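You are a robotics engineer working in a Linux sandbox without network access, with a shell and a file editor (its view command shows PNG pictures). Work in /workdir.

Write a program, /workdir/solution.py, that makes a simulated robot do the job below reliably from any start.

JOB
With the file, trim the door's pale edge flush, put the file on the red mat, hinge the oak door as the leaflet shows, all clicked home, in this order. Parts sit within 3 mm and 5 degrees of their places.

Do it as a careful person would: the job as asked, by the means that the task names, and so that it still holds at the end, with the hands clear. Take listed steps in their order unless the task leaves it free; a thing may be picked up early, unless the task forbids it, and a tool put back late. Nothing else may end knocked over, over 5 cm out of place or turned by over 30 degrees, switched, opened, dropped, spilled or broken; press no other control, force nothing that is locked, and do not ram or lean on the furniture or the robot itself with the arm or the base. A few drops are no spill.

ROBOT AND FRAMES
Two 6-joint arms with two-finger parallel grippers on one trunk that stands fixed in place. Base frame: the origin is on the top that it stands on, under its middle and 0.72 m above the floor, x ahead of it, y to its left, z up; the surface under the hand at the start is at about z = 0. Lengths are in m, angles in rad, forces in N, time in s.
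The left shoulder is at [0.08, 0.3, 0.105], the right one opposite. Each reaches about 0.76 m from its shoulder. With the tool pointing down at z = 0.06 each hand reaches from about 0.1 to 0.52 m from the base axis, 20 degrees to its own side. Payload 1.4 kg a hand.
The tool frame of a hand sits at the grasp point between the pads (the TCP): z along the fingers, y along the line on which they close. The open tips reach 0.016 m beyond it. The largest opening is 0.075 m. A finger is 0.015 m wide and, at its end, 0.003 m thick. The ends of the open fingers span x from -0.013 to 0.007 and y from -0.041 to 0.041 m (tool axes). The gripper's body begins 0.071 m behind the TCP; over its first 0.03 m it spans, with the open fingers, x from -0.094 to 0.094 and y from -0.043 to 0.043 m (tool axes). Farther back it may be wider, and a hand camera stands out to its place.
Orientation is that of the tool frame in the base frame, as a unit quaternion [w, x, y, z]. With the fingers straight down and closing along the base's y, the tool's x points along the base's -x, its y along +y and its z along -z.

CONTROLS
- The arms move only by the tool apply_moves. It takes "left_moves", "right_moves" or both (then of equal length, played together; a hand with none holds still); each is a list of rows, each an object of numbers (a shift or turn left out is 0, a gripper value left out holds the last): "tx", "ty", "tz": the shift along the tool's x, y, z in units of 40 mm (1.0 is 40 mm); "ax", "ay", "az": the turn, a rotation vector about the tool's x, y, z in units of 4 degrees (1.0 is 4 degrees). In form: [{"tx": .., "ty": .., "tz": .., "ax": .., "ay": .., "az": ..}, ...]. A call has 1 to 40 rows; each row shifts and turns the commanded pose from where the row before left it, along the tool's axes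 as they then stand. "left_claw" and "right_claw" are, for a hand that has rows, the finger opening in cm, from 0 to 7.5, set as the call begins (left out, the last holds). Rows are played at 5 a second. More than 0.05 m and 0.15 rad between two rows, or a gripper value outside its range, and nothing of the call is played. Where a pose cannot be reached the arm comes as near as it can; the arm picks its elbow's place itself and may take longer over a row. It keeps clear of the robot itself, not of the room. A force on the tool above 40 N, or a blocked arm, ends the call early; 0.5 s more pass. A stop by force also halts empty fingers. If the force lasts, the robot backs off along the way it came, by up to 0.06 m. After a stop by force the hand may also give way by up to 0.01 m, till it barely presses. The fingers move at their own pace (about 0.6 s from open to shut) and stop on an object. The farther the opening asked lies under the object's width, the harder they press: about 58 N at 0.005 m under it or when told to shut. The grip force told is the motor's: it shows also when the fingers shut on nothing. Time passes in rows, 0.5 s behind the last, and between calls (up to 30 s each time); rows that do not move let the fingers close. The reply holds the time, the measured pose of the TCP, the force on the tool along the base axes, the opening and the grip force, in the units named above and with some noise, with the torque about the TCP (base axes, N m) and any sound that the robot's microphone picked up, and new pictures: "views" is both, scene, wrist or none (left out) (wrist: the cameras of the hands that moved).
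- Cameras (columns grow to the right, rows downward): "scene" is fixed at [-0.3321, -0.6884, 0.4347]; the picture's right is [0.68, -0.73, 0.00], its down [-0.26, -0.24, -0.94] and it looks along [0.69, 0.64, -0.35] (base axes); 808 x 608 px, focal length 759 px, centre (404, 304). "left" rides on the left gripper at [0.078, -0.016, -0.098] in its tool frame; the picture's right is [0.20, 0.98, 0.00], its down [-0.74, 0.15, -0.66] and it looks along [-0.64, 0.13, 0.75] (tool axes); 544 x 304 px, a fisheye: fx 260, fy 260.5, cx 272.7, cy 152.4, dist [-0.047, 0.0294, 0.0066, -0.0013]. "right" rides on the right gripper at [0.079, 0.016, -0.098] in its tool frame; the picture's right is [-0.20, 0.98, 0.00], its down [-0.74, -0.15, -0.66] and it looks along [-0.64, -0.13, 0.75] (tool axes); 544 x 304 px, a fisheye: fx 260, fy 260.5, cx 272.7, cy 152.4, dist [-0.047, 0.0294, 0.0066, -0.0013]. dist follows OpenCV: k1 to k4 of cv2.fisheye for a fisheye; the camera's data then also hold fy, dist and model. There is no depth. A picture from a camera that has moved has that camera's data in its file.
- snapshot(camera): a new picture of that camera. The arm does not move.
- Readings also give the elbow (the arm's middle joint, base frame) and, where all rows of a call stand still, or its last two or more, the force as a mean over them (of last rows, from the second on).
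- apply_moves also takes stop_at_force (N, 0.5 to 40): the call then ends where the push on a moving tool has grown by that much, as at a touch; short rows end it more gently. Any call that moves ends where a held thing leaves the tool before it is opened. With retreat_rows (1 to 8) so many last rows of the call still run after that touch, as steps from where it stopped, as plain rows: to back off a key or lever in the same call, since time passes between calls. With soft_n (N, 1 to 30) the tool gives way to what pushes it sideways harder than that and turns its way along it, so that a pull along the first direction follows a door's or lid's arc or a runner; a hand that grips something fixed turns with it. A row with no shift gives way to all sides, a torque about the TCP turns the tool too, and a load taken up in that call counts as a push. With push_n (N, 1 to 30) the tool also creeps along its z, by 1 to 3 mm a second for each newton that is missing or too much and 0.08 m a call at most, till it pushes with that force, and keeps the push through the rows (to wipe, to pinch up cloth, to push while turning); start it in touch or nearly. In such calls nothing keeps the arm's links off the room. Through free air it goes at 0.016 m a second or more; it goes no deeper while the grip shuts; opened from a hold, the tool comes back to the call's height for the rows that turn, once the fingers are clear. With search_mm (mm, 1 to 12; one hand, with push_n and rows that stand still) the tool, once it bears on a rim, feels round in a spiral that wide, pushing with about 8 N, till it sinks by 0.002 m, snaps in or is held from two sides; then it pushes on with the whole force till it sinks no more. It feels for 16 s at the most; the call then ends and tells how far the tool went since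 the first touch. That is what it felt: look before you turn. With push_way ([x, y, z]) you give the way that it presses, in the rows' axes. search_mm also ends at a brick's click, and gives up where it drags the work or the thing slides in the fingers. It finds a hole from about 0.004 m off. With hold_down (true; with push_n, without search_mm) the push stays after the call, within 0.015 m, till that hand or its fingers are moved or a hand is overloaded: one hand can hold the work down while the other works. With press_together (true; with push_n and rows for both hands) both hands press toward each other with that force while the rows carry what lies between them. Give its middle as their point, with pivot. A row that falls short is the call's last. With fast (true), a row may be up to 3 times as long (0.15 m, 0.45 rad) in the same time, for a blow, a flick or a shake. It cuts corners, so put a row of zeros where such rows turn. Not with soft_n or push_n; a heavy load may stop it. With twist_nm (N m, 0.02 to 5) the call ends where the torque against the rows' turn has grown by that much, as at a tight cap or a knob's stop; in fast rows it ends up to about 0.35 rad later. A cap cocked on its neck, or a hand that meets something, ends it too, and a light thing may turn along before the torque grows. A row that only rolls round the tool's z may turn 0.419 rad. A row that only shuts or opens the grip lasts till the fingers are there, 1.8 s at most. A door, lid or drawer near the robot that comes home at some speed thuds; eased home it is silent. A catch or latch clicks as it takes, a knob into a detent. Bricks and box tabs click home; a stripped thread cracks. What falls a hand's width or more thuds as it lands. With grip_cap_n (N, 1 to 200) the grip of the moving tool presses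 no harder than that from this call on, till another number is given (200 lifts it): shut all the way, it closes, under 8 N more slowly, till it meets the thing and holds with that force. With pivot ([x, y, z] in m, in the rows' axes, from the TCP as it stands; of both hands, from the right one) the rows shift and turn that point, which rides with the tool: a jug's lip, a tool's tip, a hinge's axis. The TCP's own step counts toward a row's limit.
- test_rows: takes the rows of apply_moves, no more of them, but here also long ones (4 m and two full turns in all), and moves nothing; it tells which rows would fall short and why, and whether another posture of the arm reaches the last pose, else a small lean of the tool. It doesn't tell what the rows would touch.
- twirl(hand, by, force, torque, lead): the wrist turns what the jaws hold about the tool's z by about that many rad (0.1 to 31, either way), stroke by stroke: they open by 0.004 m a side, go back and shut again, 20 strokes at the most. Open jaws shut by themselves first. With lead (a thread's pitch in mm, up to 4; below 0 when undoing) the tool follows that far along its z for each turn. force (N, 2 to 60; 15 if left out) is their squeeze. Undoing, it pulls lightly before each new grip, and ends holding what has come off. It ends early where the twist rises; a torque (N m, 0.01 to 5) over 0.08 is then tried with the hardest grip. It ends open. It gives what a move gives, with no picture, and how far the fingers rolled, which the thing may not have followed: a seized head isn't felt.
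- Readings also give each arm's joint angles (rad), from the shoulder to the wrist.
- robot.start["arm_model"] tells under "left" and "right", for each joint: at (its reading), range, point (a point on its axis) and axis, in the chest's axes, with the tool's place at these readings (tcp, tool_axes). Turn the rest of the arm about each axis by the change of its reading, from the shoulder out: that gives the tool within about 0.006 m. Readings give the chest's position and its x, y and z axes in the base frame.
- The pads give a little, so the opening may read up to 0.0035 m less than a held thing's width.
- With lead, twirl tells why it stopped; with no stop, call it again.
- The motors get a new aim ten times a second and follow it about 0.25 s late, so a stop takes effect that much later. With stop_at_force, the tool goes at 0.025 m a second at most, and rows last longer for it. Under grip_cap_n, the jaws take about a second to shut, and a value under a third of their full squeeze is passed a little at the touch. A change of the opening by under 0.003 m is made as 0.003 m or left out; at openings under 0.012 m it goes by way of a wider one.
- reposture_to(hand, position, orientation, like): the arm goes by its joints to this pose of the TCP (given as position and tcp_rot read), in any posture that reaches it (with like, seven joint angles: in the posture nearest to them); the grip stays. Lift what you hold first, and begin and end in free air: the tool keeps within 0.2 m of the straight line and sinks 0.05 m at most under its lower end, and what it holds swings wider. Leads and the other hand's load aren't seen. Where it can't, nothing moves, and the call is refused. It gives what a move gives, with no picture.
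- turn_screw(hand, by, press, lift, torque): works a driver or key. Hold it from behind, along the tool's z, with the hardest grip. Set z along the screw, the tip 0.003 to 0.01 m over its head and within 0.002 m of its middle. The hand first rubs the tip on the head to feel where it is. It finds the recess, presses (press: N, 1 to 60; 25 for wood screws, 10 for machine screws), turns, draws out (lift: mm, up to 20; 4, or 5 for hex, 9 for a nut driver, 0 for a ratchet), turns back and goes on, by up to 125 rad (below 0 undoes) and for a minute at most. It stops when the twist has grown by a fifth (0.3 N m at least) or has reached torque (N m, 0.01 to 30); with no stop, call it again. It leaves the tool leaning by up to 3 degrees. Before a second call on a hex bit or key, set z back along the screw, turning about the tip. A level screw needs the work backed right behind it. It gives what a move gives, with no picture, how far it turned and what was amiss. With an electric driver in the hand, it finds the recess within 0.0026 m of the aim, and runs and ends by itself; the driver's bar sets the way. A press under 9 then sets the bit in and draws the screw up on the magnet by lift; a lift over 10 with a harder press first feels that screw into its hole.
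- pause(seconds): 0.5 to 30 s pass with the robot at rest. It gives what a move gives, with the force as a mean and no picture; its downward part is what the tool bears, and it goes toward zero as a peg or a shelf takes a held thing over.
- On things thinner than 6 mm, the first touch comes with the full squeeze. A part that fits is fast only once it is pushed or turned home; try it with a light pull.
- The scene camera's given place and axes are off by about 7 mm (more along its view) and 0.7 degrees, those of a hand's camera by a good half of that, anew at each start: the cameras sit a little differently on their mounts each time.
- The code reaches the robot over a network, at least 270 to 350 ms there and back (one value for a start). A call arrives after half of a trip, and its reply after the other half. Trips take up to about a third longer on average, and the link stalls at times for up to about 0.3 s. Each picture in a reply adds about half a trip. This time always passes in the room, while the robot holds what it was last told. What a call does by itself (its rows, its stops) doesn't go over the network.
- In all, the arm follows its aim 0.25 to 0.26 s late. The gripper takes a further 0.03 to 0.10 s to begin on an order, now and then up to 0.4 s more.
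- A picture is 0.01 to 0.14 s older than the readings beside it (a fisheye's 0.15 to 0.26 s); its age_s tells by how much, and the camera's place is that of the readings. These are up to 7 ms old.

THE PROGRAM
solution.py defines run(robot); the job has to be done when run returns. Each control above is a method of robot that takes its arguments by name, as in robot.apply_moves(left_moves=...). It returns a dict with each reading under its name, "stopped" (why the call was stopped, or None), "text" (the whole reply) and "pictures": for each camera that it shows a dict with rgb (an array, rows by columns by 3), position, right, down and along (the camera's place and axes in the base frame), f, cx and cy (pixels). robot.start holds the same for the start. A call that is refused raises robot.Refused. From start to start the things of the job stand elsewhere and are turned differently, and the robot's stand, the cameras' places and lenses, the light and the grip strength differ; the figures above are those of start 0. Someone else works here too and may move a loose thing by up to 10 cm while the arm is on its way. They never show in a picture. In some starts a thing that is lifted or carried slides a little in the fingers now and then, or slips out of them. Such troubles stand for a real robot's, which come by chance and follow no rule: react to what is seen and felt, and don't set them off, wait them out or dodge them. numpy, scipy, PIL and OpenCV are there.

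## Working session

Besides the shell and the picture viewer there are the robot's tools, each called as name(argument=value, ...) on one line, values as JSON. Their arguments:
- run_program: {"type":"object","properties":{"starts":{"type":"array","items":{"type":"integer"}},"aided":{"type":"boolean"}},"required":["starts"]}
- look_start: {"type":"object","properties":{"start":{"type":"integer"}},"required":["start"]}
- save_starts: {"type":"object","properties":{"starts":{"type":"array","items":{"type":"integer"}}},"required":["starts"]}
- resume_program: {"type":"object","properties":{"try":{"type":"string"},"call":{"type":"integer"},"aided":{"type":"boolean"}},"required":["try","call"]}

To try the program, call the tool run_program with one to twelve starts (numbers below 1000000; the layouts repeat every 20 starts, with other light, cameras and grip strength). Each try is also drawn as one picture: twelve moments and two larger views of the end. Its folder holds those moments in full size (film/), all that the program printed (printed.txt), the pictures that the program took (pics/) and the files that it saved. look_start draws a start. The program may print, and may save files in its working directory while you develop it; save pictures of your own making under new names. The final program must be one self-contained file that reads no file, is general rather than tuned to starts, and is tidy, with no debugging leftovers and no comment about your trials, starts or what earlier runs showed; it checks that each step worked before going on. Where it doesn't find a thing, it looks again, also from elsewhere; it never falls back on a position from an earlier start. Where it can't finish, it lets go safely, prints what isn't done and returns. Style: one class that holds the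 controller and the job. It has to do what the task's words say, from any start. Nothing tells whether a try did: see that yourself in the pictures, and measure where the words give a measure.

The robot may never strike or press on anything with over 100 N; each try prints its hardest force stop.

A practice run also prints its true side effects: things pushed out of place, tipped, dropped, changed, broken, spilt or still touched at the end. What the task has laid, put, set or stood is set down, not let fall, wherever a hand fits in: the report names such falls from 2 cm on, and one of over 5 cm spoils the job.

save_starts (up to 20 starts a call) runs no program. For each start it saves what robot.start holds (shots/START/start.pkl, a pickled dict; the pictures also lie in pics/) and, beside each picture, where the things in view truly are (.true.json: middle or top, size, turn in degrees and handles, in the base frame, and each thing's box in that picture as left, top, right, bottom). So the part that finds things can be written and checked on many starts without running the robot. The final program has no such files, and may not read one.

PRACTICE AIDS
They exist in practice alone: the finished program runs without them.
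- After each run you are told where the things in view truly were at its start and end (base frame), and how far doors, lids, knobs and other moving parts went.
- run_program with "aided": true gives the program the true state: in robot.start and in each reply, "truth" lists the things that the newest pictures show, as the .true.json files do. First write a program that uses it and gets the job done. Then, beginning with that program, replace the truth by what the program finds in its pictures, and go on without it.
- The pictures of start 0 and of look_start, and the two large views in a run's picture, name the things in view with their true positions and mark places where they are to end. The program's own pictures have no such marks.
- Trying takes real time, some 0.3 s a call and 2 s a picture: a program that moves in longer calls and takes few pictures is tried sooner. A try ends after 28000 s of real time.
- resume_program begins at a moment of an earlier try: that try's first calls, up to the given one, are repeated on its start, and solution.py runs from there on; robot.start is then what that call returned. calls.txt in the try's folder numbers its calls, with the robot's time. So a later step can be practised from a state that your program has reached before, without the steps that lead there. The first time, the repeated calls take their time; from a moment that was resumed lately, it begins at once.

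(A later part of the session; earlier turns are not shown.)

run_program(starts=[203,215,237,170,74,240,241,242,244,248,251,253], aided=true)

```text
start 203: the program ran to its end; ended at 1221 s after 342 calls; force stops 0; side effects: none; picture: runs/037_start203/film.png
truly, at the start (base frame, m): file middle [0.319, -0.325, 0.028], turned 30.0 degrees; small oak door middle [0.269, -0.02, 0.041], turned -90.0 degrees; red mat top [0.319, -0.325, 0.021], turned -90.0 degrees; cup hinge middle [0.225, 0.215, 0.023], turned -90.0 degrees; cup hinge middle [0.225, 0.315, 0.023], turned -90.0 degrees; expanding pin middle [0.319, 0.19, 0.017], turned -90.0 degrees; expanding pin middle [0.319, 0.235, 0.017], turned -90.0 degrees; arm cover middle [0.394, 0.215, 0.019], turned -90.0 degrees; expanding pin middle [0.319, 0.28, 0.017], turned -90.0 degrees; expanding pin middle [0.353, 0.465, 0.006], turned 162.0 degrees; arm cover middle [0.394, 0.265, 0.019], turned -90.0 degrees; hinge leaflet middle [0.594, -0.245, 0.133], turned -90.0 degrees; press leaflet middle [0.594, 0.205, 0.133], turned -90.0 degrees; door job board middle [0.319, -0.02, 0.021], turned -90.0 degrees; rough pine batten middle [0.81, -0.382, 0.014], turned 90.0 degrees
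truly, at the end (base frame, m): file middle [0.323, -0.324, 0.028], turned 30.0 degrees; small oak door middle [0.269, -0.02, 0.041], turned -90.0 degrees; red mat top [0.319, -0.325, 0.021], turned -90.0 degrees; cup hinge middle [0.373, -0.105, 0.056], turned -91.0 degrees; cup hinge middle [0.373, 0.065, 0.056], turned -90.0 degrees; expanding pin middle [0.337, 0.042, 0.052], turned -135.0 degrees; expanding pin middle [0.338, -0.128, 0.052], turned -135.0 degrees; arm cover middle [0.387, -0.105, 0.073], turned -90.0 degrees; expanding pin middle [0.338, -0.08, 0.052], turned -130.0 degrees; expanding pin middle [0.337, 0.09, 0.053], turned -116.0 degrees; arm cover middle [0.387, 0.066, 0.073], turned -89.0 degrees; hinge leaflet middle [0.594, -0.245, 0.133], turned -90.0 degrees; press leaflet middle [0.594, 0.205, 0.133], turned -90.0 degrees; door job board middle [0.319, -0.02, 0.021], turned -90.0 degrees
The edge is flush, the file is on the mat and the door is hinged.
RESULT None
 end call 342 real 1816 wait 1587 cpu 84

start 215: the program ran to its end; ended at 1241 s after 341 calls; force stops 0; side effects: none; picture: runs/037_start215/film.png
truly, at the start (base frame, m): file middle [0.369, -0.275, 0.028], turned 30.0 degrees; small oak door middle [0.319, 0.03, 0.041], turned -90.0 degrees; red mat top [0.369, -0.275, 0.021], turned -90.0 degrees; cup hinge middle [0.275, 0.265, 0.023], turned -90.0 degrees; cup hinge middle [0.275, 0.365, 0.023], turned -90.0 degrees; expanding pin middle [0.369, 0.24, 0.017], turned -90.0 degrees; expanding pin middle [0.369, 0.285, 0.017], turned -90.0 degrees; arm cover middle [0.444, 0.265, 0.019], turned -90.0 degrees; expanding pin middle [0.305, 0.518, 0.006], turned -164.0 degrees; expanding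 pin middle [0.125, 0.395, 0.006], turned -91.0 degrees; arm cover middle [0.444, 0.315, 0.019], turned -90.0 degrees; press leaflet middle [0.644, 0.255, 0.133], turned -90.0 degrees; hinge leaflet middle [0.644, -0.195, 0.133], turned -90.0 degrees; door job board middle [0.369, 0.03, 0.021], turned -90.0 degrees
truly, at the end (base frame, m): file middle [0.37, -0.274, 0.028], turned 30.0 degrees; small oak door middle [0.319, 0.031, 0.041], turned -90.0 degrees; red mat top [0.369, -0.275, 0.021], turned -90.0 degrees; cup hinge middle [0.422, -0.054, 0.055], turned -90.0 degrees; cup hinge middle [0.422, 0.116, 0.055], turned -90.0 degrees; expanding pin middle [0.387, -0.078, 0.052], turned -135.0 degrees; expanding pin middle [0.387, -0.03, 0.052], turned -127.0 degrees; arm cover middle [0.436, 0.116, 0.073], turned -90.0 degrees; expanding pin middle [0.387, 0.14, 0.052], turned -169.0 degrees; expanding pin middle [0.387, 0.092, 0.053], turned -64.0 degrees; arm cover middle [0.436, -0.054, 0.073], turned -90.0 degrees; press leaflet middle [0.644, 0.255, 0.133], turned -90.0 degrees; hinge leaflet middle [0.644, -0.195, 0.133], turned -90.0 degrees; door job board middle [0.369, 0.03, 0.021], turned -90.0 degrees
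The edge is flush, the file is on the mat and the door is hinged.
RESULT None
 end call 341 real 1758 wait 1505 cpu 93

start 237: the program ran to its end; ended at 1365 s after 360 calls; force stops 1, the hardest at 40 N; side effects: none; picture: runs/037_start237/film.png
truly, at the start (base frame, m): file middle [0.369, -0.375, 0.028], turned 30.0 degrees; small oak door middle [0.319, -0.07, 0.041], turned -90.0 degrees; red mat top [0.369, -0.375, 0.021], turned -90.0 degrees; cup hinge middle [0.275, 0.165, 0.023], turned -90.0 degrees; cup hinge middle [0.275, 0.265, 0.023], turned -90.0 degrees; expanding pin middle [0.145, 0.139, 0.006], turned 106.0 degrees; expanding pin middle [0.369, 0.185, 0.017], turned -90.0 degrees; arm cover middle [0.183, 0.238, 0.006], turned 0.0 degrees; expanding pin middle [0.369, 0.23, 0.017], turned -90.0 degrees; expanding pin middle [0.369, 0.275, 0.017], turned -90.0 degrees; arm cover middle [0.317, 0.376, 0.006], turned 106.0 degrees; hinge leaflet middle [0.644, -0.295, 0.133], turned -90.0 degrees; door job board middle [0.369, -0.07, 0.021], turned -90.0 degrees; press leaflet middle [0.644, 0.155, 0.133], turned -90.0 degrees
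truly, at the end (base frame, m): file middle [0.372, -0.374, 0.028], turned 30.0 degrees; small oak door middle [0.319, -0.069, 0.041], turned -90.0 degrees; red mat top [0.369, -0.375, 0.021], turned -90.0 degrees; cup hinge middle [0.422, -0.155, 0.055], turned -90.0 degrees; cup hinge middle [0.422, 0.016, 0.055], turned -90.0 degrees; expanding pin middle [0.387, 0.04, 0.053], turned -43.0 degrees; expanding pin middle [0.387, -0.178, 0.052], turned -135.0 degrees; arm cover middle [0.436, -0.154, 0.073], turned -90.0 degrees; expanding pin middle [0.387, -0.008, 0.052], turned -141.0 degrees; expanding pin middle [0.387, -0.13, 0.052], turned -144.0 degrees; arm cover middle [0.437, 0.016, 0.072], turned 90.0 degrees; hinge leaflet middle [0.644, -0.295, 0.133], turned -90.0 degrees; door job board middle [0.369, -0.07, 0.021], turned -90.0 degrees; press leaflet middle [0.644, 0.155, 0.133], turned -90.0 degrees
The edge is flush, the file is on the mat and the door is hinged.
RESULT None
 end call 360 real 1894 wait 1603 cpu 123

start 170: the program ran to its end; ended at 1698 s after 454 calls; force stops 0; side effects: none; picture: runs/037_start170/film.png
truly, at the start (base frame, m): file middle [0.369, -0.175, 0.028], turned 30.0 degrees; small oak door middle [0.319, 0.13, 0.041], turned -90.0 degrees; red mat top [0.369, -0.175, 0.021], turned -90.0 degrees; cup hinge middle [0.275, 0.365, 0.023], turned -90.0 degrees; cup hinge middle [0.325, 0.555, 0.02], turned -159.0 degrees; expanding pin middle [0.184, 0.066, 0.011], turned 33.0 degrees; expanding pin middle [0.369, 0.385, 0.017], turned -90.0 degrees; arm cover middle [0.18, 0.38, 0.011], turned -89.0 degrees; expanding pin middle [0.178, 0.348, 0.006], turned 83.0 degrees; expanding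 pin middle [0.257, 0.476, 0.017], turned 138.0 degrees; arm cover middle [0.178, 0.441, 0.011], turned 84.0 degrees; hinge leaflet middle [0.644, -0.095, 0.133], turned -90.0 degrees; door job board middle [0.369, 0.13, 0.021], turned -90.0 degrees
truly, at the end (base frame, m): file middle [0.372, -0.175, 0.028], turned 30.0 degrees; small oak door middle [0.319, 0.13, 0.041], turned -90.0 degrees; red mat top [0.369, -0.175, 0.021], turned -90.0 degrees; cup hinge middle [0.422, 0.046, 0.055], turned -90.0 degrees; cup hinge middle [0.422, 0.216, 0.055], turned -90.0 degrees; expanding pin middle [0.387, 0.191, 0.052], turned -30.0 degrees; expanding pin middle [0.387, 0.069, 0.052], turned -132.0 degrees; arm cover middle [0.436, 0.215, 0.073], turned -91.0 degrees; expanding pin middle [0.387, 0.239, 0.053], turned -118.0 degrees; expanding pin middle [0.387, 0.021, 0.053], turned 26.0 degrees; arm cover middle [0.437, 0.046, 0.073], turned 90.0 degrees; door job board middle [0.369, 0.13, 0.021], turned -90.0 degrees; press leaflet middle [0.644, 0.355, 0.133], turned -90.0 degrees
The edge is flush, the file is on the mat and the door is hinged.
RESULT None
 end call 454 real 2118 wait 1781 cpu 174

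start 74: the program ran to its end; ended at 1611 s after 448 calls; force stops 0; side effects: none; picture: runs/037_start74/film.png
truly, at the start (base frame, m): file middle [0.369, -0.375, 0.028], turned 30.0 degrees; small oak door middle [0.319, -0.07, 0.041], turned -90.0 degrees; red mat top [0.369, -0.375, 0.021], turned -90.0 degrees; cup hinge middle [0.275, 0.165, 0.023], turned -90.0 degrees; cup hinge middle [0.275, 0.265, 0.023], turned -90.0 degrees; expanding pin middle [0.369, 0.14, 0.017], turned -90.0 degrees; expanding pin middle [0.16, 0.112, 0.011], turned 82.0 degrees; arm cover middle [0.176, 0.185, 0.009], turned 6.0 degrees; expanding pin middle [0.408, 0.371, 0.006], turned -171.0 degrees; expanding pin middle [0.274, 0.369, 0.011], turned 45.0 degrees; arm cover middle [0.444, 0.215, 0.019], turned -90.0 degrees; hinge leaflet middle [0.644, -0.295, 0.133], turned -90.0 degrees; door job board middle [0.369, -0.07, 0.021], turned -90.0 degrees; press leaflet middle [0.644, 0.155, 0.133], turned -90.0 degrees
truly, at the end (base frame, m): file middle [0.371, -0.374, 0.028], turned 30.0 degrees; small oak door middle [0.318, -0.071, 0.041], turned -90.0 degrees; red mat top [0.369, -0.375, 0.021], turned -90.0 degrees; cup hinge middle [0.421, -0.156, 0.055], turned -90.0 degrees; cup hinge middle [0.421, 0.014, 0.055], turned -90.0 degrees; expanding pin middle [0.386, -0.18, 0.052], turned -130.0 degrees; expanding pin middle [0.386, 0.038, 0.053], turned -95.0 degrees; arm cover middle [0.436, 0.014, 0.073], turned 90.0 degrees; expanding pin middle [0.386, -0.01, 0.053], turned 76.0 degrees; expanding pin middle [0.386, -0.132, 0.052], turned 10.0 degrees; arm cover middle [0.436, -0.156, 0.073], turned 90.0 degrees; hinge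 leaflet middle [0.644, -0.295, 0.133], turned -90.0 degrees; door job board middle [0.369, -0.07, 0.021], turned -90.0 degrees; press leaflet middle [0.644, 0.155, 0.133], turned -90.0 degrees
The edge is flush, the file is on the mat and the door is hinged.
RESULT None
 end call 448 real 2092 wait 1795 cpu 125

start 240: the program ran to its end; ended at 1344 s after 354 calls; force stops 0; side effects: none; picture: runs/037_start240/film.png
truly, at the start (base frame, m): file middle [0.319, -0.325, 0.028], turned 30.0 degrees; small oak door middle [0.269, -0.02, 0.041], turned -90.0 degrees; red mat top [0.319, -0.325, 0.021], turned -90.0 degrees; cup hinge middle [0.225, 0.215, 0.023], turned -90.0 degrees; cup hinge middle [0.225, 0.315, 0.023], turned -90.0 degrees; expanding pin middle [0.319, 0.19, 0.017], turned -90.0 degrees; expanding pin middle [0.319, 0.235, 0.017], turned -90.0 degrees; arm cover middle [0.394, 0.215, 0.019], turned -90.0 degrees; expanding pin middle [0.293, 0.443, 0.011], turned -4.0 degrees; expanding pin middle [0.233, 0.477, 0.006], turned 176.0 degrees; arm cover middle [0.394, 0.265, 0.019], turned -90.0 degrees; hinge leaflet middle [0.594, -0.245, 0.133], turned -90.0 degrees; press leaflet middle [0.594, 0.205, 0.133], turned -90.0 degrees; door job board middle [0.319, -0.02, 0.021], turned -90.0 degrees; rough pine batten middle [0.81, -0.382, 0.014], turned 90.0 degrees; white spirit bottle middle [0.76, -0.04, 0.122], turned 70.0 degrees
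truly, at the end (base frame, m): file middle [0.324, -0.322, 0.028], turned 30.0 degrees; small oak door middle [0.269, -0.019, 0.041], turned -90.0 degrees; red mat top [0.319, -0.325, 0.021], turned -90.0 degrees; cup hinge middle [0.371, -0.104, 0.055], turned -90.0 degrees; cup hinge middle [0.372, 0.066, 0.055], turned -90.0 degrees; expanding pin middle [0.337, -0.08, 0.052], turned -134.0 degrees; expanding pin middle [0.336, -0.128, 0.052], turned -142.0 degrees; arm cover middle [0.386, -0.104, 0.073], turned -90.0 degrees; expanding pin middle [0.337, 0.09, 0.053], turned -17.0 degrees; expanding pin middle [0.337, 0.042, 0.052], turned 4.0 degrees; arm cover middle [0.386, 0.066, 0.073], turned -90.0 degrees; hinge leaflet middle [0.594, -0.245, 0.133], turned -90.0 degrees; press leaflet middle [0.594, 0.205, 0.133], turned -90.0 degrees; door job board middle [0.319, -0.02, 0.021], turned -90.0 degrees
The edge is flush, the file is on the mat and the door is hinged.
RESULT None
 end call 354 real 1885 wait 1622 cpu 109

start 241: the program ran to its end; ended at 1983 s after 394 calls; force stops 0; side effects: none; picture: runs/037_start241/film.png
truly, at the start (base frame, m): file middle [0.319, -0.325, 0.028], turned 30.0 degrees; small oak door middle [0.269, -0.02, 0.041], turned -90.0 degrees; red mat top [0.319, -0.325, 0.021], turned -90.0 degrees; cup hinge middle [0.225, 0.215, 0.023], turned -90.0 degrees; cup hinge middle [0.225, 0.315, 0.023], turned -90.0 degrees; expanding pin middle [0.133, 0.229, 0.011], turned -127.0 degrees; expanding pin middle [0.319, 0.235, 0.017], turned -90.0 degrees; arm cover middle [0.394, 0.215, 0.019], turned -90.0 degrees; expanding pin middle [0.319, 0.28, 0.017], turned -90.0 degrees; expanding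 pin middle [0.319, 0.325, 0.017], turned -90.0 degrees; arm cover middle [0.394, 0.265, 0.019], turned -90.0 degrees; hinge leaflet middle [0.594, -0.245, 0.133], turned -90.0 degrees; press leaflet middle [0.594, 0.205, 0.133], turned -90.0 degrees; door job board middle [0.319, -0.02, 0.021], turned -90.0 degrees; rough pine batten middle [0.81, -0.382, 0.014], turned 90.0 degrees; white spirit bottle middle [0.76, -0.04, 0.122], turned 70.0 degrees
truly, at the end (base frame, m): file middle [0.323, -0.324, 0.028], turned 30.0 degrees; small oak door middle [0.269, -0.02, 0.041], turned -90.0 degrees; red mat top [0.319, -0.325, 0.021], turned -90.0 degrees; cup hinge middle [0.372, -0.104, 0.056], turned -90.0 degrees; cup hinge middle [0.372, 0.065, 0.056], turned -90.0 degrees; expanding pin middle [0.089, 0.291, 0.007], turned -148.0 degrees; expanding pin middle [0.337, -0.129, 0.052], turned -141.0 degrees; arm cover middle [0.394, 0.215, 0.019], turned -90.0 degrees; expanding pin middle [0.337, -0.081, 0.052], turned -151.0 degrees; expanding pin middle [0.337, 0.041, 0.052], turned -150.0 degrees; arm cover middle [0.394, 0.265, 0.019], turned -90.0 degrees; hinge leaflet middle [0.594, -0.245, 0.133], turned -90.0 degrees; press leaflet middle [0.594, 0.205, 0.133], turned -90.0 degrees; door job board middle [0.319, -0.02, 0.021], turned -90.0 degrees
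Not done: not every pin is fitted, and the steps after that are left.
RESULT None
 end call 394 real 2295 wait 1908 cpu 232

start 242: the program ran to its end; ended at 1347 s after 371 calls; force stops 0; side effects: none; picture: runs/037_start242/film.png
truly, at the start (base frame, m): file middle [0.369, -0.225, 0.028], turned 30.0 degrees; small oak door middle [0.319, 0.08, 0.041], turned -90.0 degrees; red mat top [0.369, -0.225, 0.021], turned -90.0 degrees; cup hinge middle [0.275, 0.315, 0.023], turned -90.0 degrees; cup hinge middle [0.275, 0.415, 0.023], turned -90.0 degrees; expanding pin middle [0.369, 0.523, 0.011], turned -108.0 degrees; expanding pin middle [0.369, 0.335, 0.017], turned -90.0 degrees; arm cover middle [0.444, 0.315, 0.019], turned -90.0 degrees; expanding pin middle [0.183, 0.47, 0.011], turned 4.0 degrees; expanding pin middle [0.369, 0.425, 0.017], turned -90.0 degrees; arm cover middle [0.444, 0.365, 0.019], turned -90.0 degrees; press leaflet middle [0.644, 0.305, 0.133], turned -90.0 degrees; door job board middle [0.369, 0.08, 0.021], turned -90.0 degrees; hinge leaflet middle [0.644, -0.145, 0.133], turned -90.0 degrees
truly, at the end (base frame, m): file middle [0.37, -0.225, 0.028], turned 30.0 degrees; small oak door middle [0.319, 0.08, 0.041], turned -90.0 degrees; red mat top [0.369, -0.225, 0.021], turned -90.0 degrees; cup hinge middle [0.422, 0.165, 0.055], turned -90.0 degrees; cup hinge middle [0.422, -0.004, 0.055], turned -90.0 degrees; expanding pin middle [0.387, 0.189, 0.053], turned -20.0 degrees; expanding pin middle [0.387, -0.029, 0.052], turned -164.0 degrees; arm cover middle [0.437, -0.004, 0.073], turned -90.0 degrees; expanding pin middle [0.387, 0.141, 0.052], turned -8.0 degrees; expanding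 pin middle [0.387, 0.019, 0.052], turned -165.0 degrees; arm cover middle [0.437, 0.165, 0.073], turned -90.0 degrees; press leaflet middle [0.644, 0.305, 0.133], turned -90.0 degrees; door job board middle [0.369, 0.08, 0.021], turned -90.0 degrees
The edge is flush, the file is on the mat and the door is hinged.
RESULT None
 end call 371 real 1927 wait 1667 cpu 104

start 244: the program ran to its end; ended at 1407 s after 388 calls; force stops 0; side effects: none; picture: runs/037_start244/film.png
truly, at the start (base frame, m): file middle [0.369, -0.275, 0.028], turned 30.0 degrees; small oak door middle [0.319, 0.03, 0.041], turned -90.0 degrees; red mat top [0.369, -0.275, 0.021], turned -90.0 degrees; cup hinge middle [0.275, 0.265, 0.023], turned -90.0 degrees; cup hinge middle [0.275, 0.365, 0.023], turned -90.0 degrees; expanding pin middle [0.369, 0.24, 0.017], turned -90.0 degrees; expanding pin middle [0.259, 0.508, 0.006], turned 177.0 degrees; arm cover middle [0.444, 0.265, 0.019], turned -90.0 degrees; expanding pin middle [0.181, 0.47, 0.011], turned -90.0 degrees; expanding pin middle [0.136, 0.253, 0.006], turned 108.0 degrees; arm cover middle [0.444, 0.315, 0.019], turned -90.0 degrees; press leaflet middle [0.644, 0.255, 0.133], turned -90.0 degrees; hinge leaflet middle [0.644, -0.195, 0.133], turned -90.0 degrees; door job board middle [0.369, 0.03, 0.021], turned -90.0 degrees
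truly, at the end (base frame, m): file middle [0.371, -0.273, 0.028], turned 30.0 degrees; small oak door middle [0.319, 0.031, 0.041], turned -90.0 degrees; red mat top [0.369, -0.275, 0.021], turned -90.0 degrees; cup hinge middle [0.422, -0.054, 0.055], turned -90.0 degrees; cup hinge middle [0.422, 0.116, 0.055], turned -90.0 degrees; expanding pin middle [0.387, -0.078, 0.052], turned -143.0 degrees; expanding pin middle [0.387, 0.092, 0.053], turned -91.0 degrees; arm cover middle [0.437, 0.116, 0.073], turned -90.0 degrees; expanding pin middle [0.387, -0.03, 0.052], turned 174.0 degrees; expanding pin middle [0.387, 0.14, 0.053], turned -26.0 degrees; arm cover middle [0.436, -0.054, 0.073], turned -90.0 degrees; press leaflet middle [0.644, 0.255, 0.133], turned -90.0 degrees; hinge leaflet middle [0.644, -0.195, 0.133], turned -90.0 degrees; door job board middle [0.369, 0.03, 0.021], turned -90.0 degrees
The edge is flush, the file is on the mat and the door is hinged.
RESULT None
 end call 388 real 1980 wait 1729 cpu 100

start 248: the program ran to its end; ended at 1335 s after 369 calls; force stops 0; side effects: none; picture: runs/037_start248/film.png
truly, at the start (base frame, m): file middle [0.369, -0.375, 0.028], turned 30.0 degrees; small oak door middle [0.319, -0.07, 0.041], turned -90.0 degrees; red mat top [0.369, -0.375, 0.021], turned -90.0 degrees; cup hinge middle [0.275, 0.165, 0.023], turned -90.0 degrees; cup hinge middle [0.275, 0.265, 0.023], turned -90.0 degrees; expanding pin middle [0.369, 0.14, 0.017], turned -90.0 degrees; expanding pin middle [0.143, 0.086, 0.006], turned -105.0 degrees; arm cover middle [0.444, 0.165, 0.019], turned -90.0 degrees; expanding pin middle [0.303, 0.37, 0.011], turned 162.0 degrees; expanding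 pin middle [0.369, 0.275, 0.017], turned -90.0 degrees; arm cover middle [0.444, 0.215, 0.019], turned -90.0 degrees; hinge leaflet middle [0.644, -0.295, 0.133], turned -90.0 degrees; door job board middle [0.369, -0.07, 0.021], turned -90.0 degrees; press leaflet middle [0.644, 0.155, 0.133], turned -90.0 degrees
truly, at the end (base frame, m): file middle [0.375, -0.372, 0.028], turned 30.0 degrees; small oak door middle [0.318, -0.07, 0.041], turned -90.0 degrees; red mat top [0.369, -0.375, 0.021], turned -90.0 degrees; cup hinge middle [0.421, -0.155, 0.055], turned -90.0 degrees; cup hinge middle [0.422, 0.016, 0.055], turned -89.0 degrees; expanding pin middle [0.387, -0.179, 0.052], turned -123.0 degrees; expanding pin middle [0.386, 0.039, 0.053], turned -125.0 degrees; arm cover middle [0.436, 0.016, 0.073], turned -90.0 degrees; expanding pin middle [0.386, -0.009, 0.053], turned 5.0 degrees; expanding pin middle [0.386, -0.131, 0.052], turned -135.0 degrees; arm cover middle [0.436, -0.155, 0.073], turned 90.0 degrees; door job board middle [0.369, -0.07, 0.021], turned -90.0 degrees; hinge leaflet middle [0.644, -0.295, 0.133], turned -90.0 degrees
The edge is flush, the file is on the mat and the door is hinged.
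RESULT None
 end call 369 real 1924 wait 1655 cpu 109

start 251: the program ran to its end; ended at 1418 s after 397 calls; force stops 1, the hardest at 40 N; side effects: none; picture: runs/037_start251/film.png
truly, at the start (base frame, m): file middle [0.369, -0.375, 0.028], turned 30.0 degrees; small oak door middle [0.319, -0.07, 0.041], turned -90.0 degrees; red mat top [0.369, -0.375, 0.021], turned -90.0 degrees; cup hinge middle [0.275, 0.165, 0.023], turned -90.0 degrees; cup hinge middle [0.275, 0.265, 0.023], turned -90.0 degrees; expanding pin middle [0.139, 0.227, 0.006], turned -86.0 degrees; expanding pin middle [0.369, 0.185, 0.017], turned -90.0 degrees; arm cover middle [0.444, 0.165, 0.019], turned -90.0 degrees; expanding pin middle [0.369, 0.23, 0.017], turned -90.0 degrees; expanding pin middle [0.369, 0.275, 0.017], turned -90.0 degrees; arm cover middle [0.444, 0.215, 0.019], turned -90.0 degrees; hinge leaflet middle [0.644, -0.295, 0.133], turned -90.0 degrees; door job board middle [0.369, -0.07, 0.021], turned -90.0 degrees; press leaflet middle [0.644, 0.155, 0.133], turned -90.0 degrees
truly, at the end (base frame, m): file middle [0.369, -0.372, 0.028], turned 30.0 degrees; small oak door middle [0.318, -0.069, 0.041], turned -90.0 degrees; red mat top [0.369, -0.375, 0.021], turned -90.0 degrees; cup hinge middle [0.421, -0.154, 0.055], turned -90.0 degrees; cup hinge middle [0.422, 0.016, 0.055], turned -90.0 degrees; expanding pin middle [0.387, 0.04, 0.053], turned -152.0 degrees; expanding pin middle [0.386, -0.178, 0.052], turned -117.0 degrees; arm cover middle [0.436, -0.154, 0.073], turned 90.0 degrees; expanding pin middle [0.387, -0.008, 0.052], turned -133.0 degrees; expanding pin middle [0.386, -0.13, 0.052], turned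 -150.0 degrees; arm cover middle [0.437, 0.016, 0.072], turned -90.0 degrees; door job board middle [0.369, -0.07, 0.021], turned -90.0 degrees; hinge leaflet middle [0.644, -0.295, 0.133], turned -90.0 degrees
The edge is flush, the file is on the mat and the door is hinged.
RESULT None
 end call 397 real 2060 wait 1793 cpu 109

start 253: the program ran to its end; ended at 1488 s after 400 calls; force stops 0; side effects: none; picture: runs/037_start253/film.png
truly, at the start (base frame, m): file middle [0.369, -0.325, 0.028], turned 30.0 degrees; small oak door middle [0.319, -0.02, 0.041], turned -90.0 degrees; red mat top [0.369, -0.325, 0.021], turned -90.0 degrees; cup hinge middle [0.275, 0.215, 0.023], turned -90.0 degrees; cup hinge middle [0.275, 0.315, 0.023], turned -90.0 degrees; expanding pin middle [0.191, 0.204, 0.017], turned 166.0 degrees; expanding pin middle [0.369, 0.235, 0.017], turned -90.0 degrees; arm cover middle [0.444, 0.215, 0.019], turned -90.0 degrees; expanding pin middle [0.371, 0.468, 0.006], turned -8.0 degrees; expanding pin middle [0.309, 0.42, 0.011], turned 6.0 degrees; arm cover middle [0.444, 0.265, 0.019], turned -90.0 degrees; hinge leaflet middle [0.644, -0.245, 0.133], turned -90.0 degrees; press leaflet middle [0.644, 0.205, 0.133], turned -90.0 degrees; door job board middle [0.369, -0.02, 0.021], turned -90.0 degrees
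truly, at the end (base frame, m): file middle [0.372, -0.325, 0.028], turned 30.0 degrees; small oak door middle [0.318, -0.02, 0.041], turned -90.0 degrees; red mat top [0.369, -0.325, 0.021], turned -90.0 degrees; cup hinge middle [0.422, -0.104, 0.056], turned -89.0 degrees; cup hinge middle [0.421, 0.066, 0.055], turned -90.0 degrees; expanding pin middle [0.386, 0.09, 0.052], turned -4.0 degrees; expanding pin middle [0.387, -0.128, 0.052], turned -144.0 degrees; arm cover middle [0.436, -0.104, 0.073], turned -90.0 degrees; expanding pin middle [0.387, 0.042, 0.052], turned 126.0 degrees; expanding pin middle [0.387, -0.08, 0.052], turned -129.0 degrees; arm cover middle [0.436, 0.066, 0.073], turned -90.0 degrees; hinge leaflet middle [0.644, -0.245, 0.133], turned -90.0 degrees; press leaflet middle [0.644, 0.205, 0.133], turned -90.0 degrees; door job board middle [0.369, -0.02, 0.021], turned -90.0 degrees
The edge is flush, the file is on the mat and the door is hinged.
RESULT None
 end call 400 real 2009 wait 1727 cpu 116
```

```bash
cd /workdir; cp -r dev/src dev/src_037; wc -l dev/src/*; python dev/t103.py 037 | cut -c1-220 | tail -60
```

```text
    98 dev/src/00_head.py
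   109 dev/src/10_geometry.py
   163 dev/src/20_pictures.py
   392 dev/src/30_shapes.py
   133 dev/src/40_arms.py
    95 dev/src/45_moves.py
   182 dev/src/47_room.py
   135 dev/src/50_sight.py
   166 dev/src/60_parts.py
   362 dev/src/70_handling.py
   226 dev/src/80_job.py
  2061 total
170 hl12:grbs hl-28:gee hl0:grrbse hl8:grbs pl8:gTrrrbs!p pl4:gTrrbs!p pl4:gTrrbsp!p pl-0:ge pl-48:gTrbse pl8:e pl8:gs!p cl-0:e cl16:grbsp!p cl-0:e cl-0:ee cl-0:ee cl-0:ee cl40:ge cl12:grbsp!pe
203 hl28:grbs hl0:grbs pl20:gTrrbs!p pl16:gTrbsp!p pl8:gTrrbs!p pl2:ge pl-48:gTr5Tr5Tr5e pl-48:gTr5bse pl8:e pl8:gs!p cl32:grbse cr16:gs!p cl12:grbs!pe
215 hl20:grbs hl8:grbs pl20:gTr4bs!p pl16:gTrrbsp!p pl6:e pl-18:e pl-6:ge pr-40:gTrrrbse pl8:gs!p pl6:ge pl-48:e pl-48:gTrrbse pl8:e pl8:gsp!p cl28:grrbs!p cl12:grbsp!pe
237 hr24:grbs hl12:grbs pr28:gTrrbsp!p pl28:gTrrbs!p pl12:gTr4bsp!p pr6:ge pl-48:gTrrrbse pl12:gsp! cl24:ge cr8:grbs!p cl44:ge cr20:grbspppsppptpp!pe
240 hl24:grbs hl-4:grbs pl20:gTrbs!p pl16:gTrrbsp!p pl6:ge pl-40:e pl-40:gTr5Trrbse pl8:gsp!p pl4:ge pr46:ge pl-44:e pl-44:gTrrbse pl8:e pl8:gsp!p cl28:gr5bs!p cl8:grbsp!pe
241 hl24:grbs hl-4:grbs pl20:gTrbsp!p pl16:gTrrrbsp!p pl4:gTrbsp!p pl-6:ge33
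242 hl16:grbs hl8:grbs pl12:gTrrrbTrbspppsppptte pr12:e pr12:gee pl16:gTr5bspppsp!p pl8:gTrrbsp!p pl8:gTrrbsp!p pr-48:ge pl8:gTrbspppsppp!t cl20:grbs!p cl12:grbsp!pe
244 hl20:grbs hl8:grbs pl20:gTrrbsp!p pl12:gTr5Tr5Tr12e pl16:gTrrrbsp!p pl6:ge pl-40:gTr5bse pl8:gsp!p pl-10:ge pl44:gTrrbse pl8:e pl8:gsp!p cl28:gr5bsp!p cl12:grbsp!pe
248 hr24:grbs hl16:gr4bs pr24:gTrrbsp!p pl28:gTrbs!p pl12:gTrbspppsppp!t pl-2:ge pl44:gTr4bse pl16:gspppsppp!t cl8:ge cr12:grbs!p cl24:grbs!pe
251 hr28:grbs hl16:grbs pr32:gTrrbse pr8:gs!p pl28:gTrrbs!p pl12:gTrbsp!p pl-22:ge pl44:gTr5Tr5Tr5e pl12:gTrrrbspppsppp! cl8:ge cr12:grbs!p cl20:grbspppsppptppptpp!pe
253 hl32:grbs hl4:grbs pr20:ee pl24:gTr5bsp!p pl16:gTrrrbs!p pl6:ge pl-40:e pl-40:gTrbse pl8:gsp!p pl0:ge pr46:ge pl44:gTr5bse pl8:gsp!p cl40:grbse cr16:gsp!p cl12:grbsp!pe
t74 hr24:grrrbs hl12:gXe hl20:grbs pr20:gTr4bsp!p pl-36:gTrrrbse pr8:gsp!p pl-2:ge pl44:gTrrbse pr12:gsp!p pl0:ge pl46:ge pr44:gTr5bse pl12:gspppsppp!t cl8:ge cr12:grbsp!p cl-48:ge cl16:grrrbsp!pe
pin in 39 ['0.05', '0.05', '0.06', '0.06', '0.07', '0.07', '0.07', '0.07', '0.08', '0.09', '0.09', '0.09', '0.10', '0.10', '0.10', '0.11', '0.12', '0.12', '0.12', '0.12', '0.13', '0.13', '0.13', '0.14', '0.14', '0.14', '
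pin out 21 ['0.04', '0.14', '0.15', '0.15', '0.16', '0.17', '0.18', '0.20', '0.20', '0.22', '0.22', '0.22', '0.23', '0.23', '0.28', '0.29', '0.31', '0.34', '0.49', '0.50', '0.52']
cover out 4 ['0.17', '0.19', '0.24', '0.33']
hinge out 1 ['0.50']
```

```bash
cd /workdir; ls runs/037_start241 | head -50; grep -n "PLAN\|SWEEP\|!!\|examine" runs/037_start241/trace.txt | cut -c1-250 | tail -50; python dev/t108.py 2>&1 | tail -20 | cut -c1-200; tail -5 runs/037_start241/printed.txt | cut -c1-300
```

```text
calls.txt
ck_hinge.pkl
ck_p121.pkl
ck_p138.pkl
ck_p150.pkl
ck_p167.pkl
ck_p186.pkl
ck_p203.pkl
ck_trim.pkl
film
film.png
log.pkl
pics
printed.txt
prof
solution.py
trace.txt
v001.pkl
v002.pkl
v003.pkl
v004.pkl
v005.pkl
v006.pkl
v007.pkl
v008.pkl
v009.pkl
v010.pkl
v011.pkl
v012.pkl
v013.pkl
v014.pkl
v015.pkl
v016.pkl
v017.pkl
v018.pkl
v019.pkl
v020.pkl
v021.pkl
v022.pkl
v023.pkl
v024.pkl
v025.pkl
v026.pkl
v027.pkl
v028.pkl
v029.pkl
v030.pkl
v031.pkl
v032.pkl
v033.pkl
3:25 v21 examine hinge [-119, 334, 18] t0 h-0 share 0.34 err [-0.1, -0.6, 0.7] t0 y-90.0
4:27 v23 examine pin [-185, 249, 12] t0 h7 share 0.33 err [0.8, -0.3, -0.6] t0 y-127.0
5:29 v25 examine pin [0, 299, 18] t0 h0 share 0.29 err [-0.1, -0.8, -0.1] t0 y-90.0
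6:31 v27 examine pin [0, 254, 18] t0 h50 share 0.29 err [0.1, -0.6, -0.5] t0 y-90.0
7:33 v29 examine pin [0, 344, 18] t0 h0 share 0.29 err [0.3, -0.8, -0.1] t0 y-90.0
8:35 v31 examine cover [74, 285, 19] t0 h-180 share 0.52 err [-0.5, -0.2, 0.4] t0 y-90.0
9:37 v33 examine cover [74, 235, 19] t0 h0 share 0.54 err [-0.6, -0.1, 0.3] t0 y-90.0
72:121 v46 examine file [1, -301, 29] t2 h30 share 0.95 err [-70.9, -35.7, 2.9] t1 y30.0
74:121 PLAN hinge [-119, 235, 18] t0 h0 c 3.1 left g15/0.4 y0 p24 s0 -> [28, -85, 50] t0 h0 y-0 p24 s0 final
83:138 PLAN hinge [-119, 334, 18] t0 h-0 c 2.9 left g15/0.4 y-0 p-4 s0 -> [28, 85, 50] t0 h0 y-0 p-4 s0 final
91:150 PLAN pin [0, 254, 18] t0 h-10 c 1.1 left g13/0.4 y-10 p20 s0 -> [18, -109, 53] t0 h-60 y-60 p20 s0 final
100:163 !!  heard: snap
102:167 PLAN pin [0, 299, 18] t0 h0 c 0.9 left g13/0.4 y-0 p16 s0 -> [18, -61, 53] t0 h-60 y-60 p16 s0 final
112:182 !!  heard: snap
114:186 PLAN pin [0, 344, 18] t0 h0 c 0.3 left g13/0.0 y-0 p4 s0 -> [18, 61, 53] t0 h-60 y-60 p4 s0 final
123:199 !!  heard: snap
125:203 PLAN pin [-185, 249, 12] t0 h-8 c 10.9 left g15/4.1 y-8 p-6 s16 -> [-55, 200, 30] t0 h-60 y-60 p-6 s16 stage
128:214 v68 examine pin [-200, 252, 11] t0 h-154 share -0.05 err [30.4, -59.5, 3.3] t91 y-148.0
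129:226 v79 examine pin [-171, -171, 24] t90 h-78 share -0.01 err [-189.3, -60.4, -27.6] t0 y-141.0
130:228 v80 examine pin [-253, -170, 6] t90 h94 share -0.01 err [-271.6, -59.6, -46.1] t0 y-141.0
131:230 v82 examine pin [-166, -179, 24] t90 h-45 share -0.05 err [-182.6, -70.1, -27.5] t0 y-141.0
132:230 v82 examine pin False share 0.00 no truth
133:238 v87 examine pin [-248, -157, 11] t0 h45 share -0.13 err [-266.2, -48.1, -41.9] t0 y-141.0
135:244 v89 examine pin [-315, -58, 10] t43 h89 share -0.13 err [-333.4, 3.8, -43.3] t0 y-151.0
136:247 v91 examine pin [-245, -86, 11] t0 h155 share -0.13 err [-262.6, 22.5, -42.1] t0 y-141.0
137:261 v103 examine pin [-174, -205, 25] t90 h-94 share 0.06 err [-191.7, -96.6, -27.0] t0 y-141.0
138:263 v105 examine pin [171, -293, 31] t120 h68 share 0.02 err [153.1, -184.7, -20.3] t0 y-141.0
139:266 v107 examine pin [-4, 295, 29] t144 h64 share -0.03 err [225.7, -16.6, 22.5] t91 y-148.0
140:268 v109 examine pin [-167, 137, 48] t90 h90 share 0.08 err [63.3, -173.2, 41.2] t91 y-148.0
141:277 v117 examine pin [-174, -138, 23] t90 h-96 share -0.02 err [-191.8, -27.7, -28.5] t0 y-141.0
142:279 v119 examine pin [57, -50, 30] t153 h56 share -0.03 err [39.0, 10.9, -20.9] t0 y-151.0
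143:281 v121 examine pin [-137, -179, 27] t56 h-39 share -0.06 err [-154.1, -70.9, -25.6] t0 y-141.0
144:281 v121 examine pin False share 0.00 no truth
145:283 v123 examine pin [-158, -126, 26] t180 h26 share -0.06 err [-175.6, -16.9, -24.7] t0 y-141.0
148:300 v138 examine pin [-172, -239, 26] t90 h-93 share 0.01 err [-190.0, -131.1, -26.2] t0 y-141.0
149:316 v152 examine pin [-164, -139, 47] t90 h-89 share 0.02 err [-182.3, -28.9, -5.0] t0 y-141.0
150:318 v154 examine pin [-151, -179, 27] t180 h-56 share -0.05 err [-168.7, -70.0, -24.3] t0 y-141.0
151:320 v156 examine pin [-136, -180, 27] t180 h-9 share -0.05 err [-154.3, -70.8, -24.2] t0 y-141.0
152:322 v158 examine pin [-92, -210, 33] t154 h32 share -0.08 err [-110.0, -101.3, -18.3] t0 y-141.0
153:322 v158 examine pin False share 0.00 no truth
154:324 v160 examine pin [-167, 12, 29] t0 h41 share -0.04 err [-185.4, -48.8, -24.3] t0 y-150.0
157:334 v165 examine pin [-301, -54, 7] t64 h57 share -0.07 err [-318.3, 8.2, -45.7] t0 y-151.0
158:348 v177 examine pin [-174, -186, 24] t90 h90 share 0.04 err [-192.0, -78.3, -27.9] t0 y-141.0
159:351 v179 examine pin [-5, 294, 29] t149 h61 share -0.03 err [225.1, -18.0, 22.9] t91 y-148.0
160:353 v181 examine pin [-165, 176, 24] t90 h175 share -0.02 err [65.7, -135.1, 16.9] t91 y-148.0
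161:355 v183 examine pin [-144, 189, 29] t0 h73 share -0.07 err [85.7, -121.9, 20.7] t91 y-148.0
162:363 v191 examine pin [57, -36, 24] t90 h-104 share -0.03 err [38.6, 23.7, -27.6] t0 y-151.0
163:366 v193 examine pin [-175, -151, 26] t90 h-91 share -0.01 err [-193.0, -41.0, -26.0] t0 y-141.0
164:368 v195 examine pin [-144, -180, 28] t180 h98 share -0.04 err [-162.0, -70.6, -23.3] t0 y-141.0
165:374 v200 examine pin [-168, 326, 24] t90 h102 share 0.01 err [61.3, 16.3, 17.4] t91 y-148.0
037_start170 373 t1359 cover base [177 403  11] t 29 from [([180, 380], 23), ([178, 441], 38)]
037_start170 383 t1404 cover base [173 451   6] t 41 from [([180, 380], 72)]
037_start170 396 t1478 cover base [169 472   6] t 41 from [([180, 380], 93), ([178, 441], 33)]
037_start170 397 t1480 cover base [167 486   6] t 41 from [([180, 380], 107), ([178, 441], 47)]
037_start170 409 t1551 cover base [163 521   6] t 41 from [([178, 441], 82)]
037_start170 423 t1606 cover base [163 528  30] t 41 from [([178, 441], 90)]
037_start170 424 t1610 cover base [321 515  40] t 0 from []
037_start170 425 t1612 cover base [322 515  27] t 0 from []
037_start215 1 t4 g pin base [125 395   6] t 91 from []
037_start237 282 t1131 cover base [184 237  28] t 41 from [([183, 238], 22)]
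037_start241 209 t853 g pin base [115 246   6] t 81 from [([133, 229], 25)]
037_start241 211 t856 g pin base [ 89 291   7] t 91 from [([133, 229], 76)]
037_start244 1 t4 g pin base [136 253   6] t 91 from []
037_start248 261 t1042 g pin base [146  86  30] t 91 from [([143, 86], 24)]
037_start248 262 t1047 g pin base [324 314  38] t 91 from [([303, 370], 66), ([369, 275], 63)]
037_start248 264 t1050 g pin base [323 315  25] t 91 from [([303, 370], 60), ([369, 275], 61)]
037_start248 320 t1201 cover base [446 215  39] t 0 from [([444, 215], 20)]
037_start253 42 t258 g pin base [180 204  12] t 64 from []
037_start253 43 t259 g pin base [157 204  11] t 180 from [([191, 204], 35)]
/037_start74 177 t809 hinge base [307 245  30] t 19 from [([275, 165], 86), ([275, 265], 38)]
Not done: not every pin is fitted, and the steps after that are left.
RESULT None
 end call 394 real 2295 wait 1908 cpu 232
```

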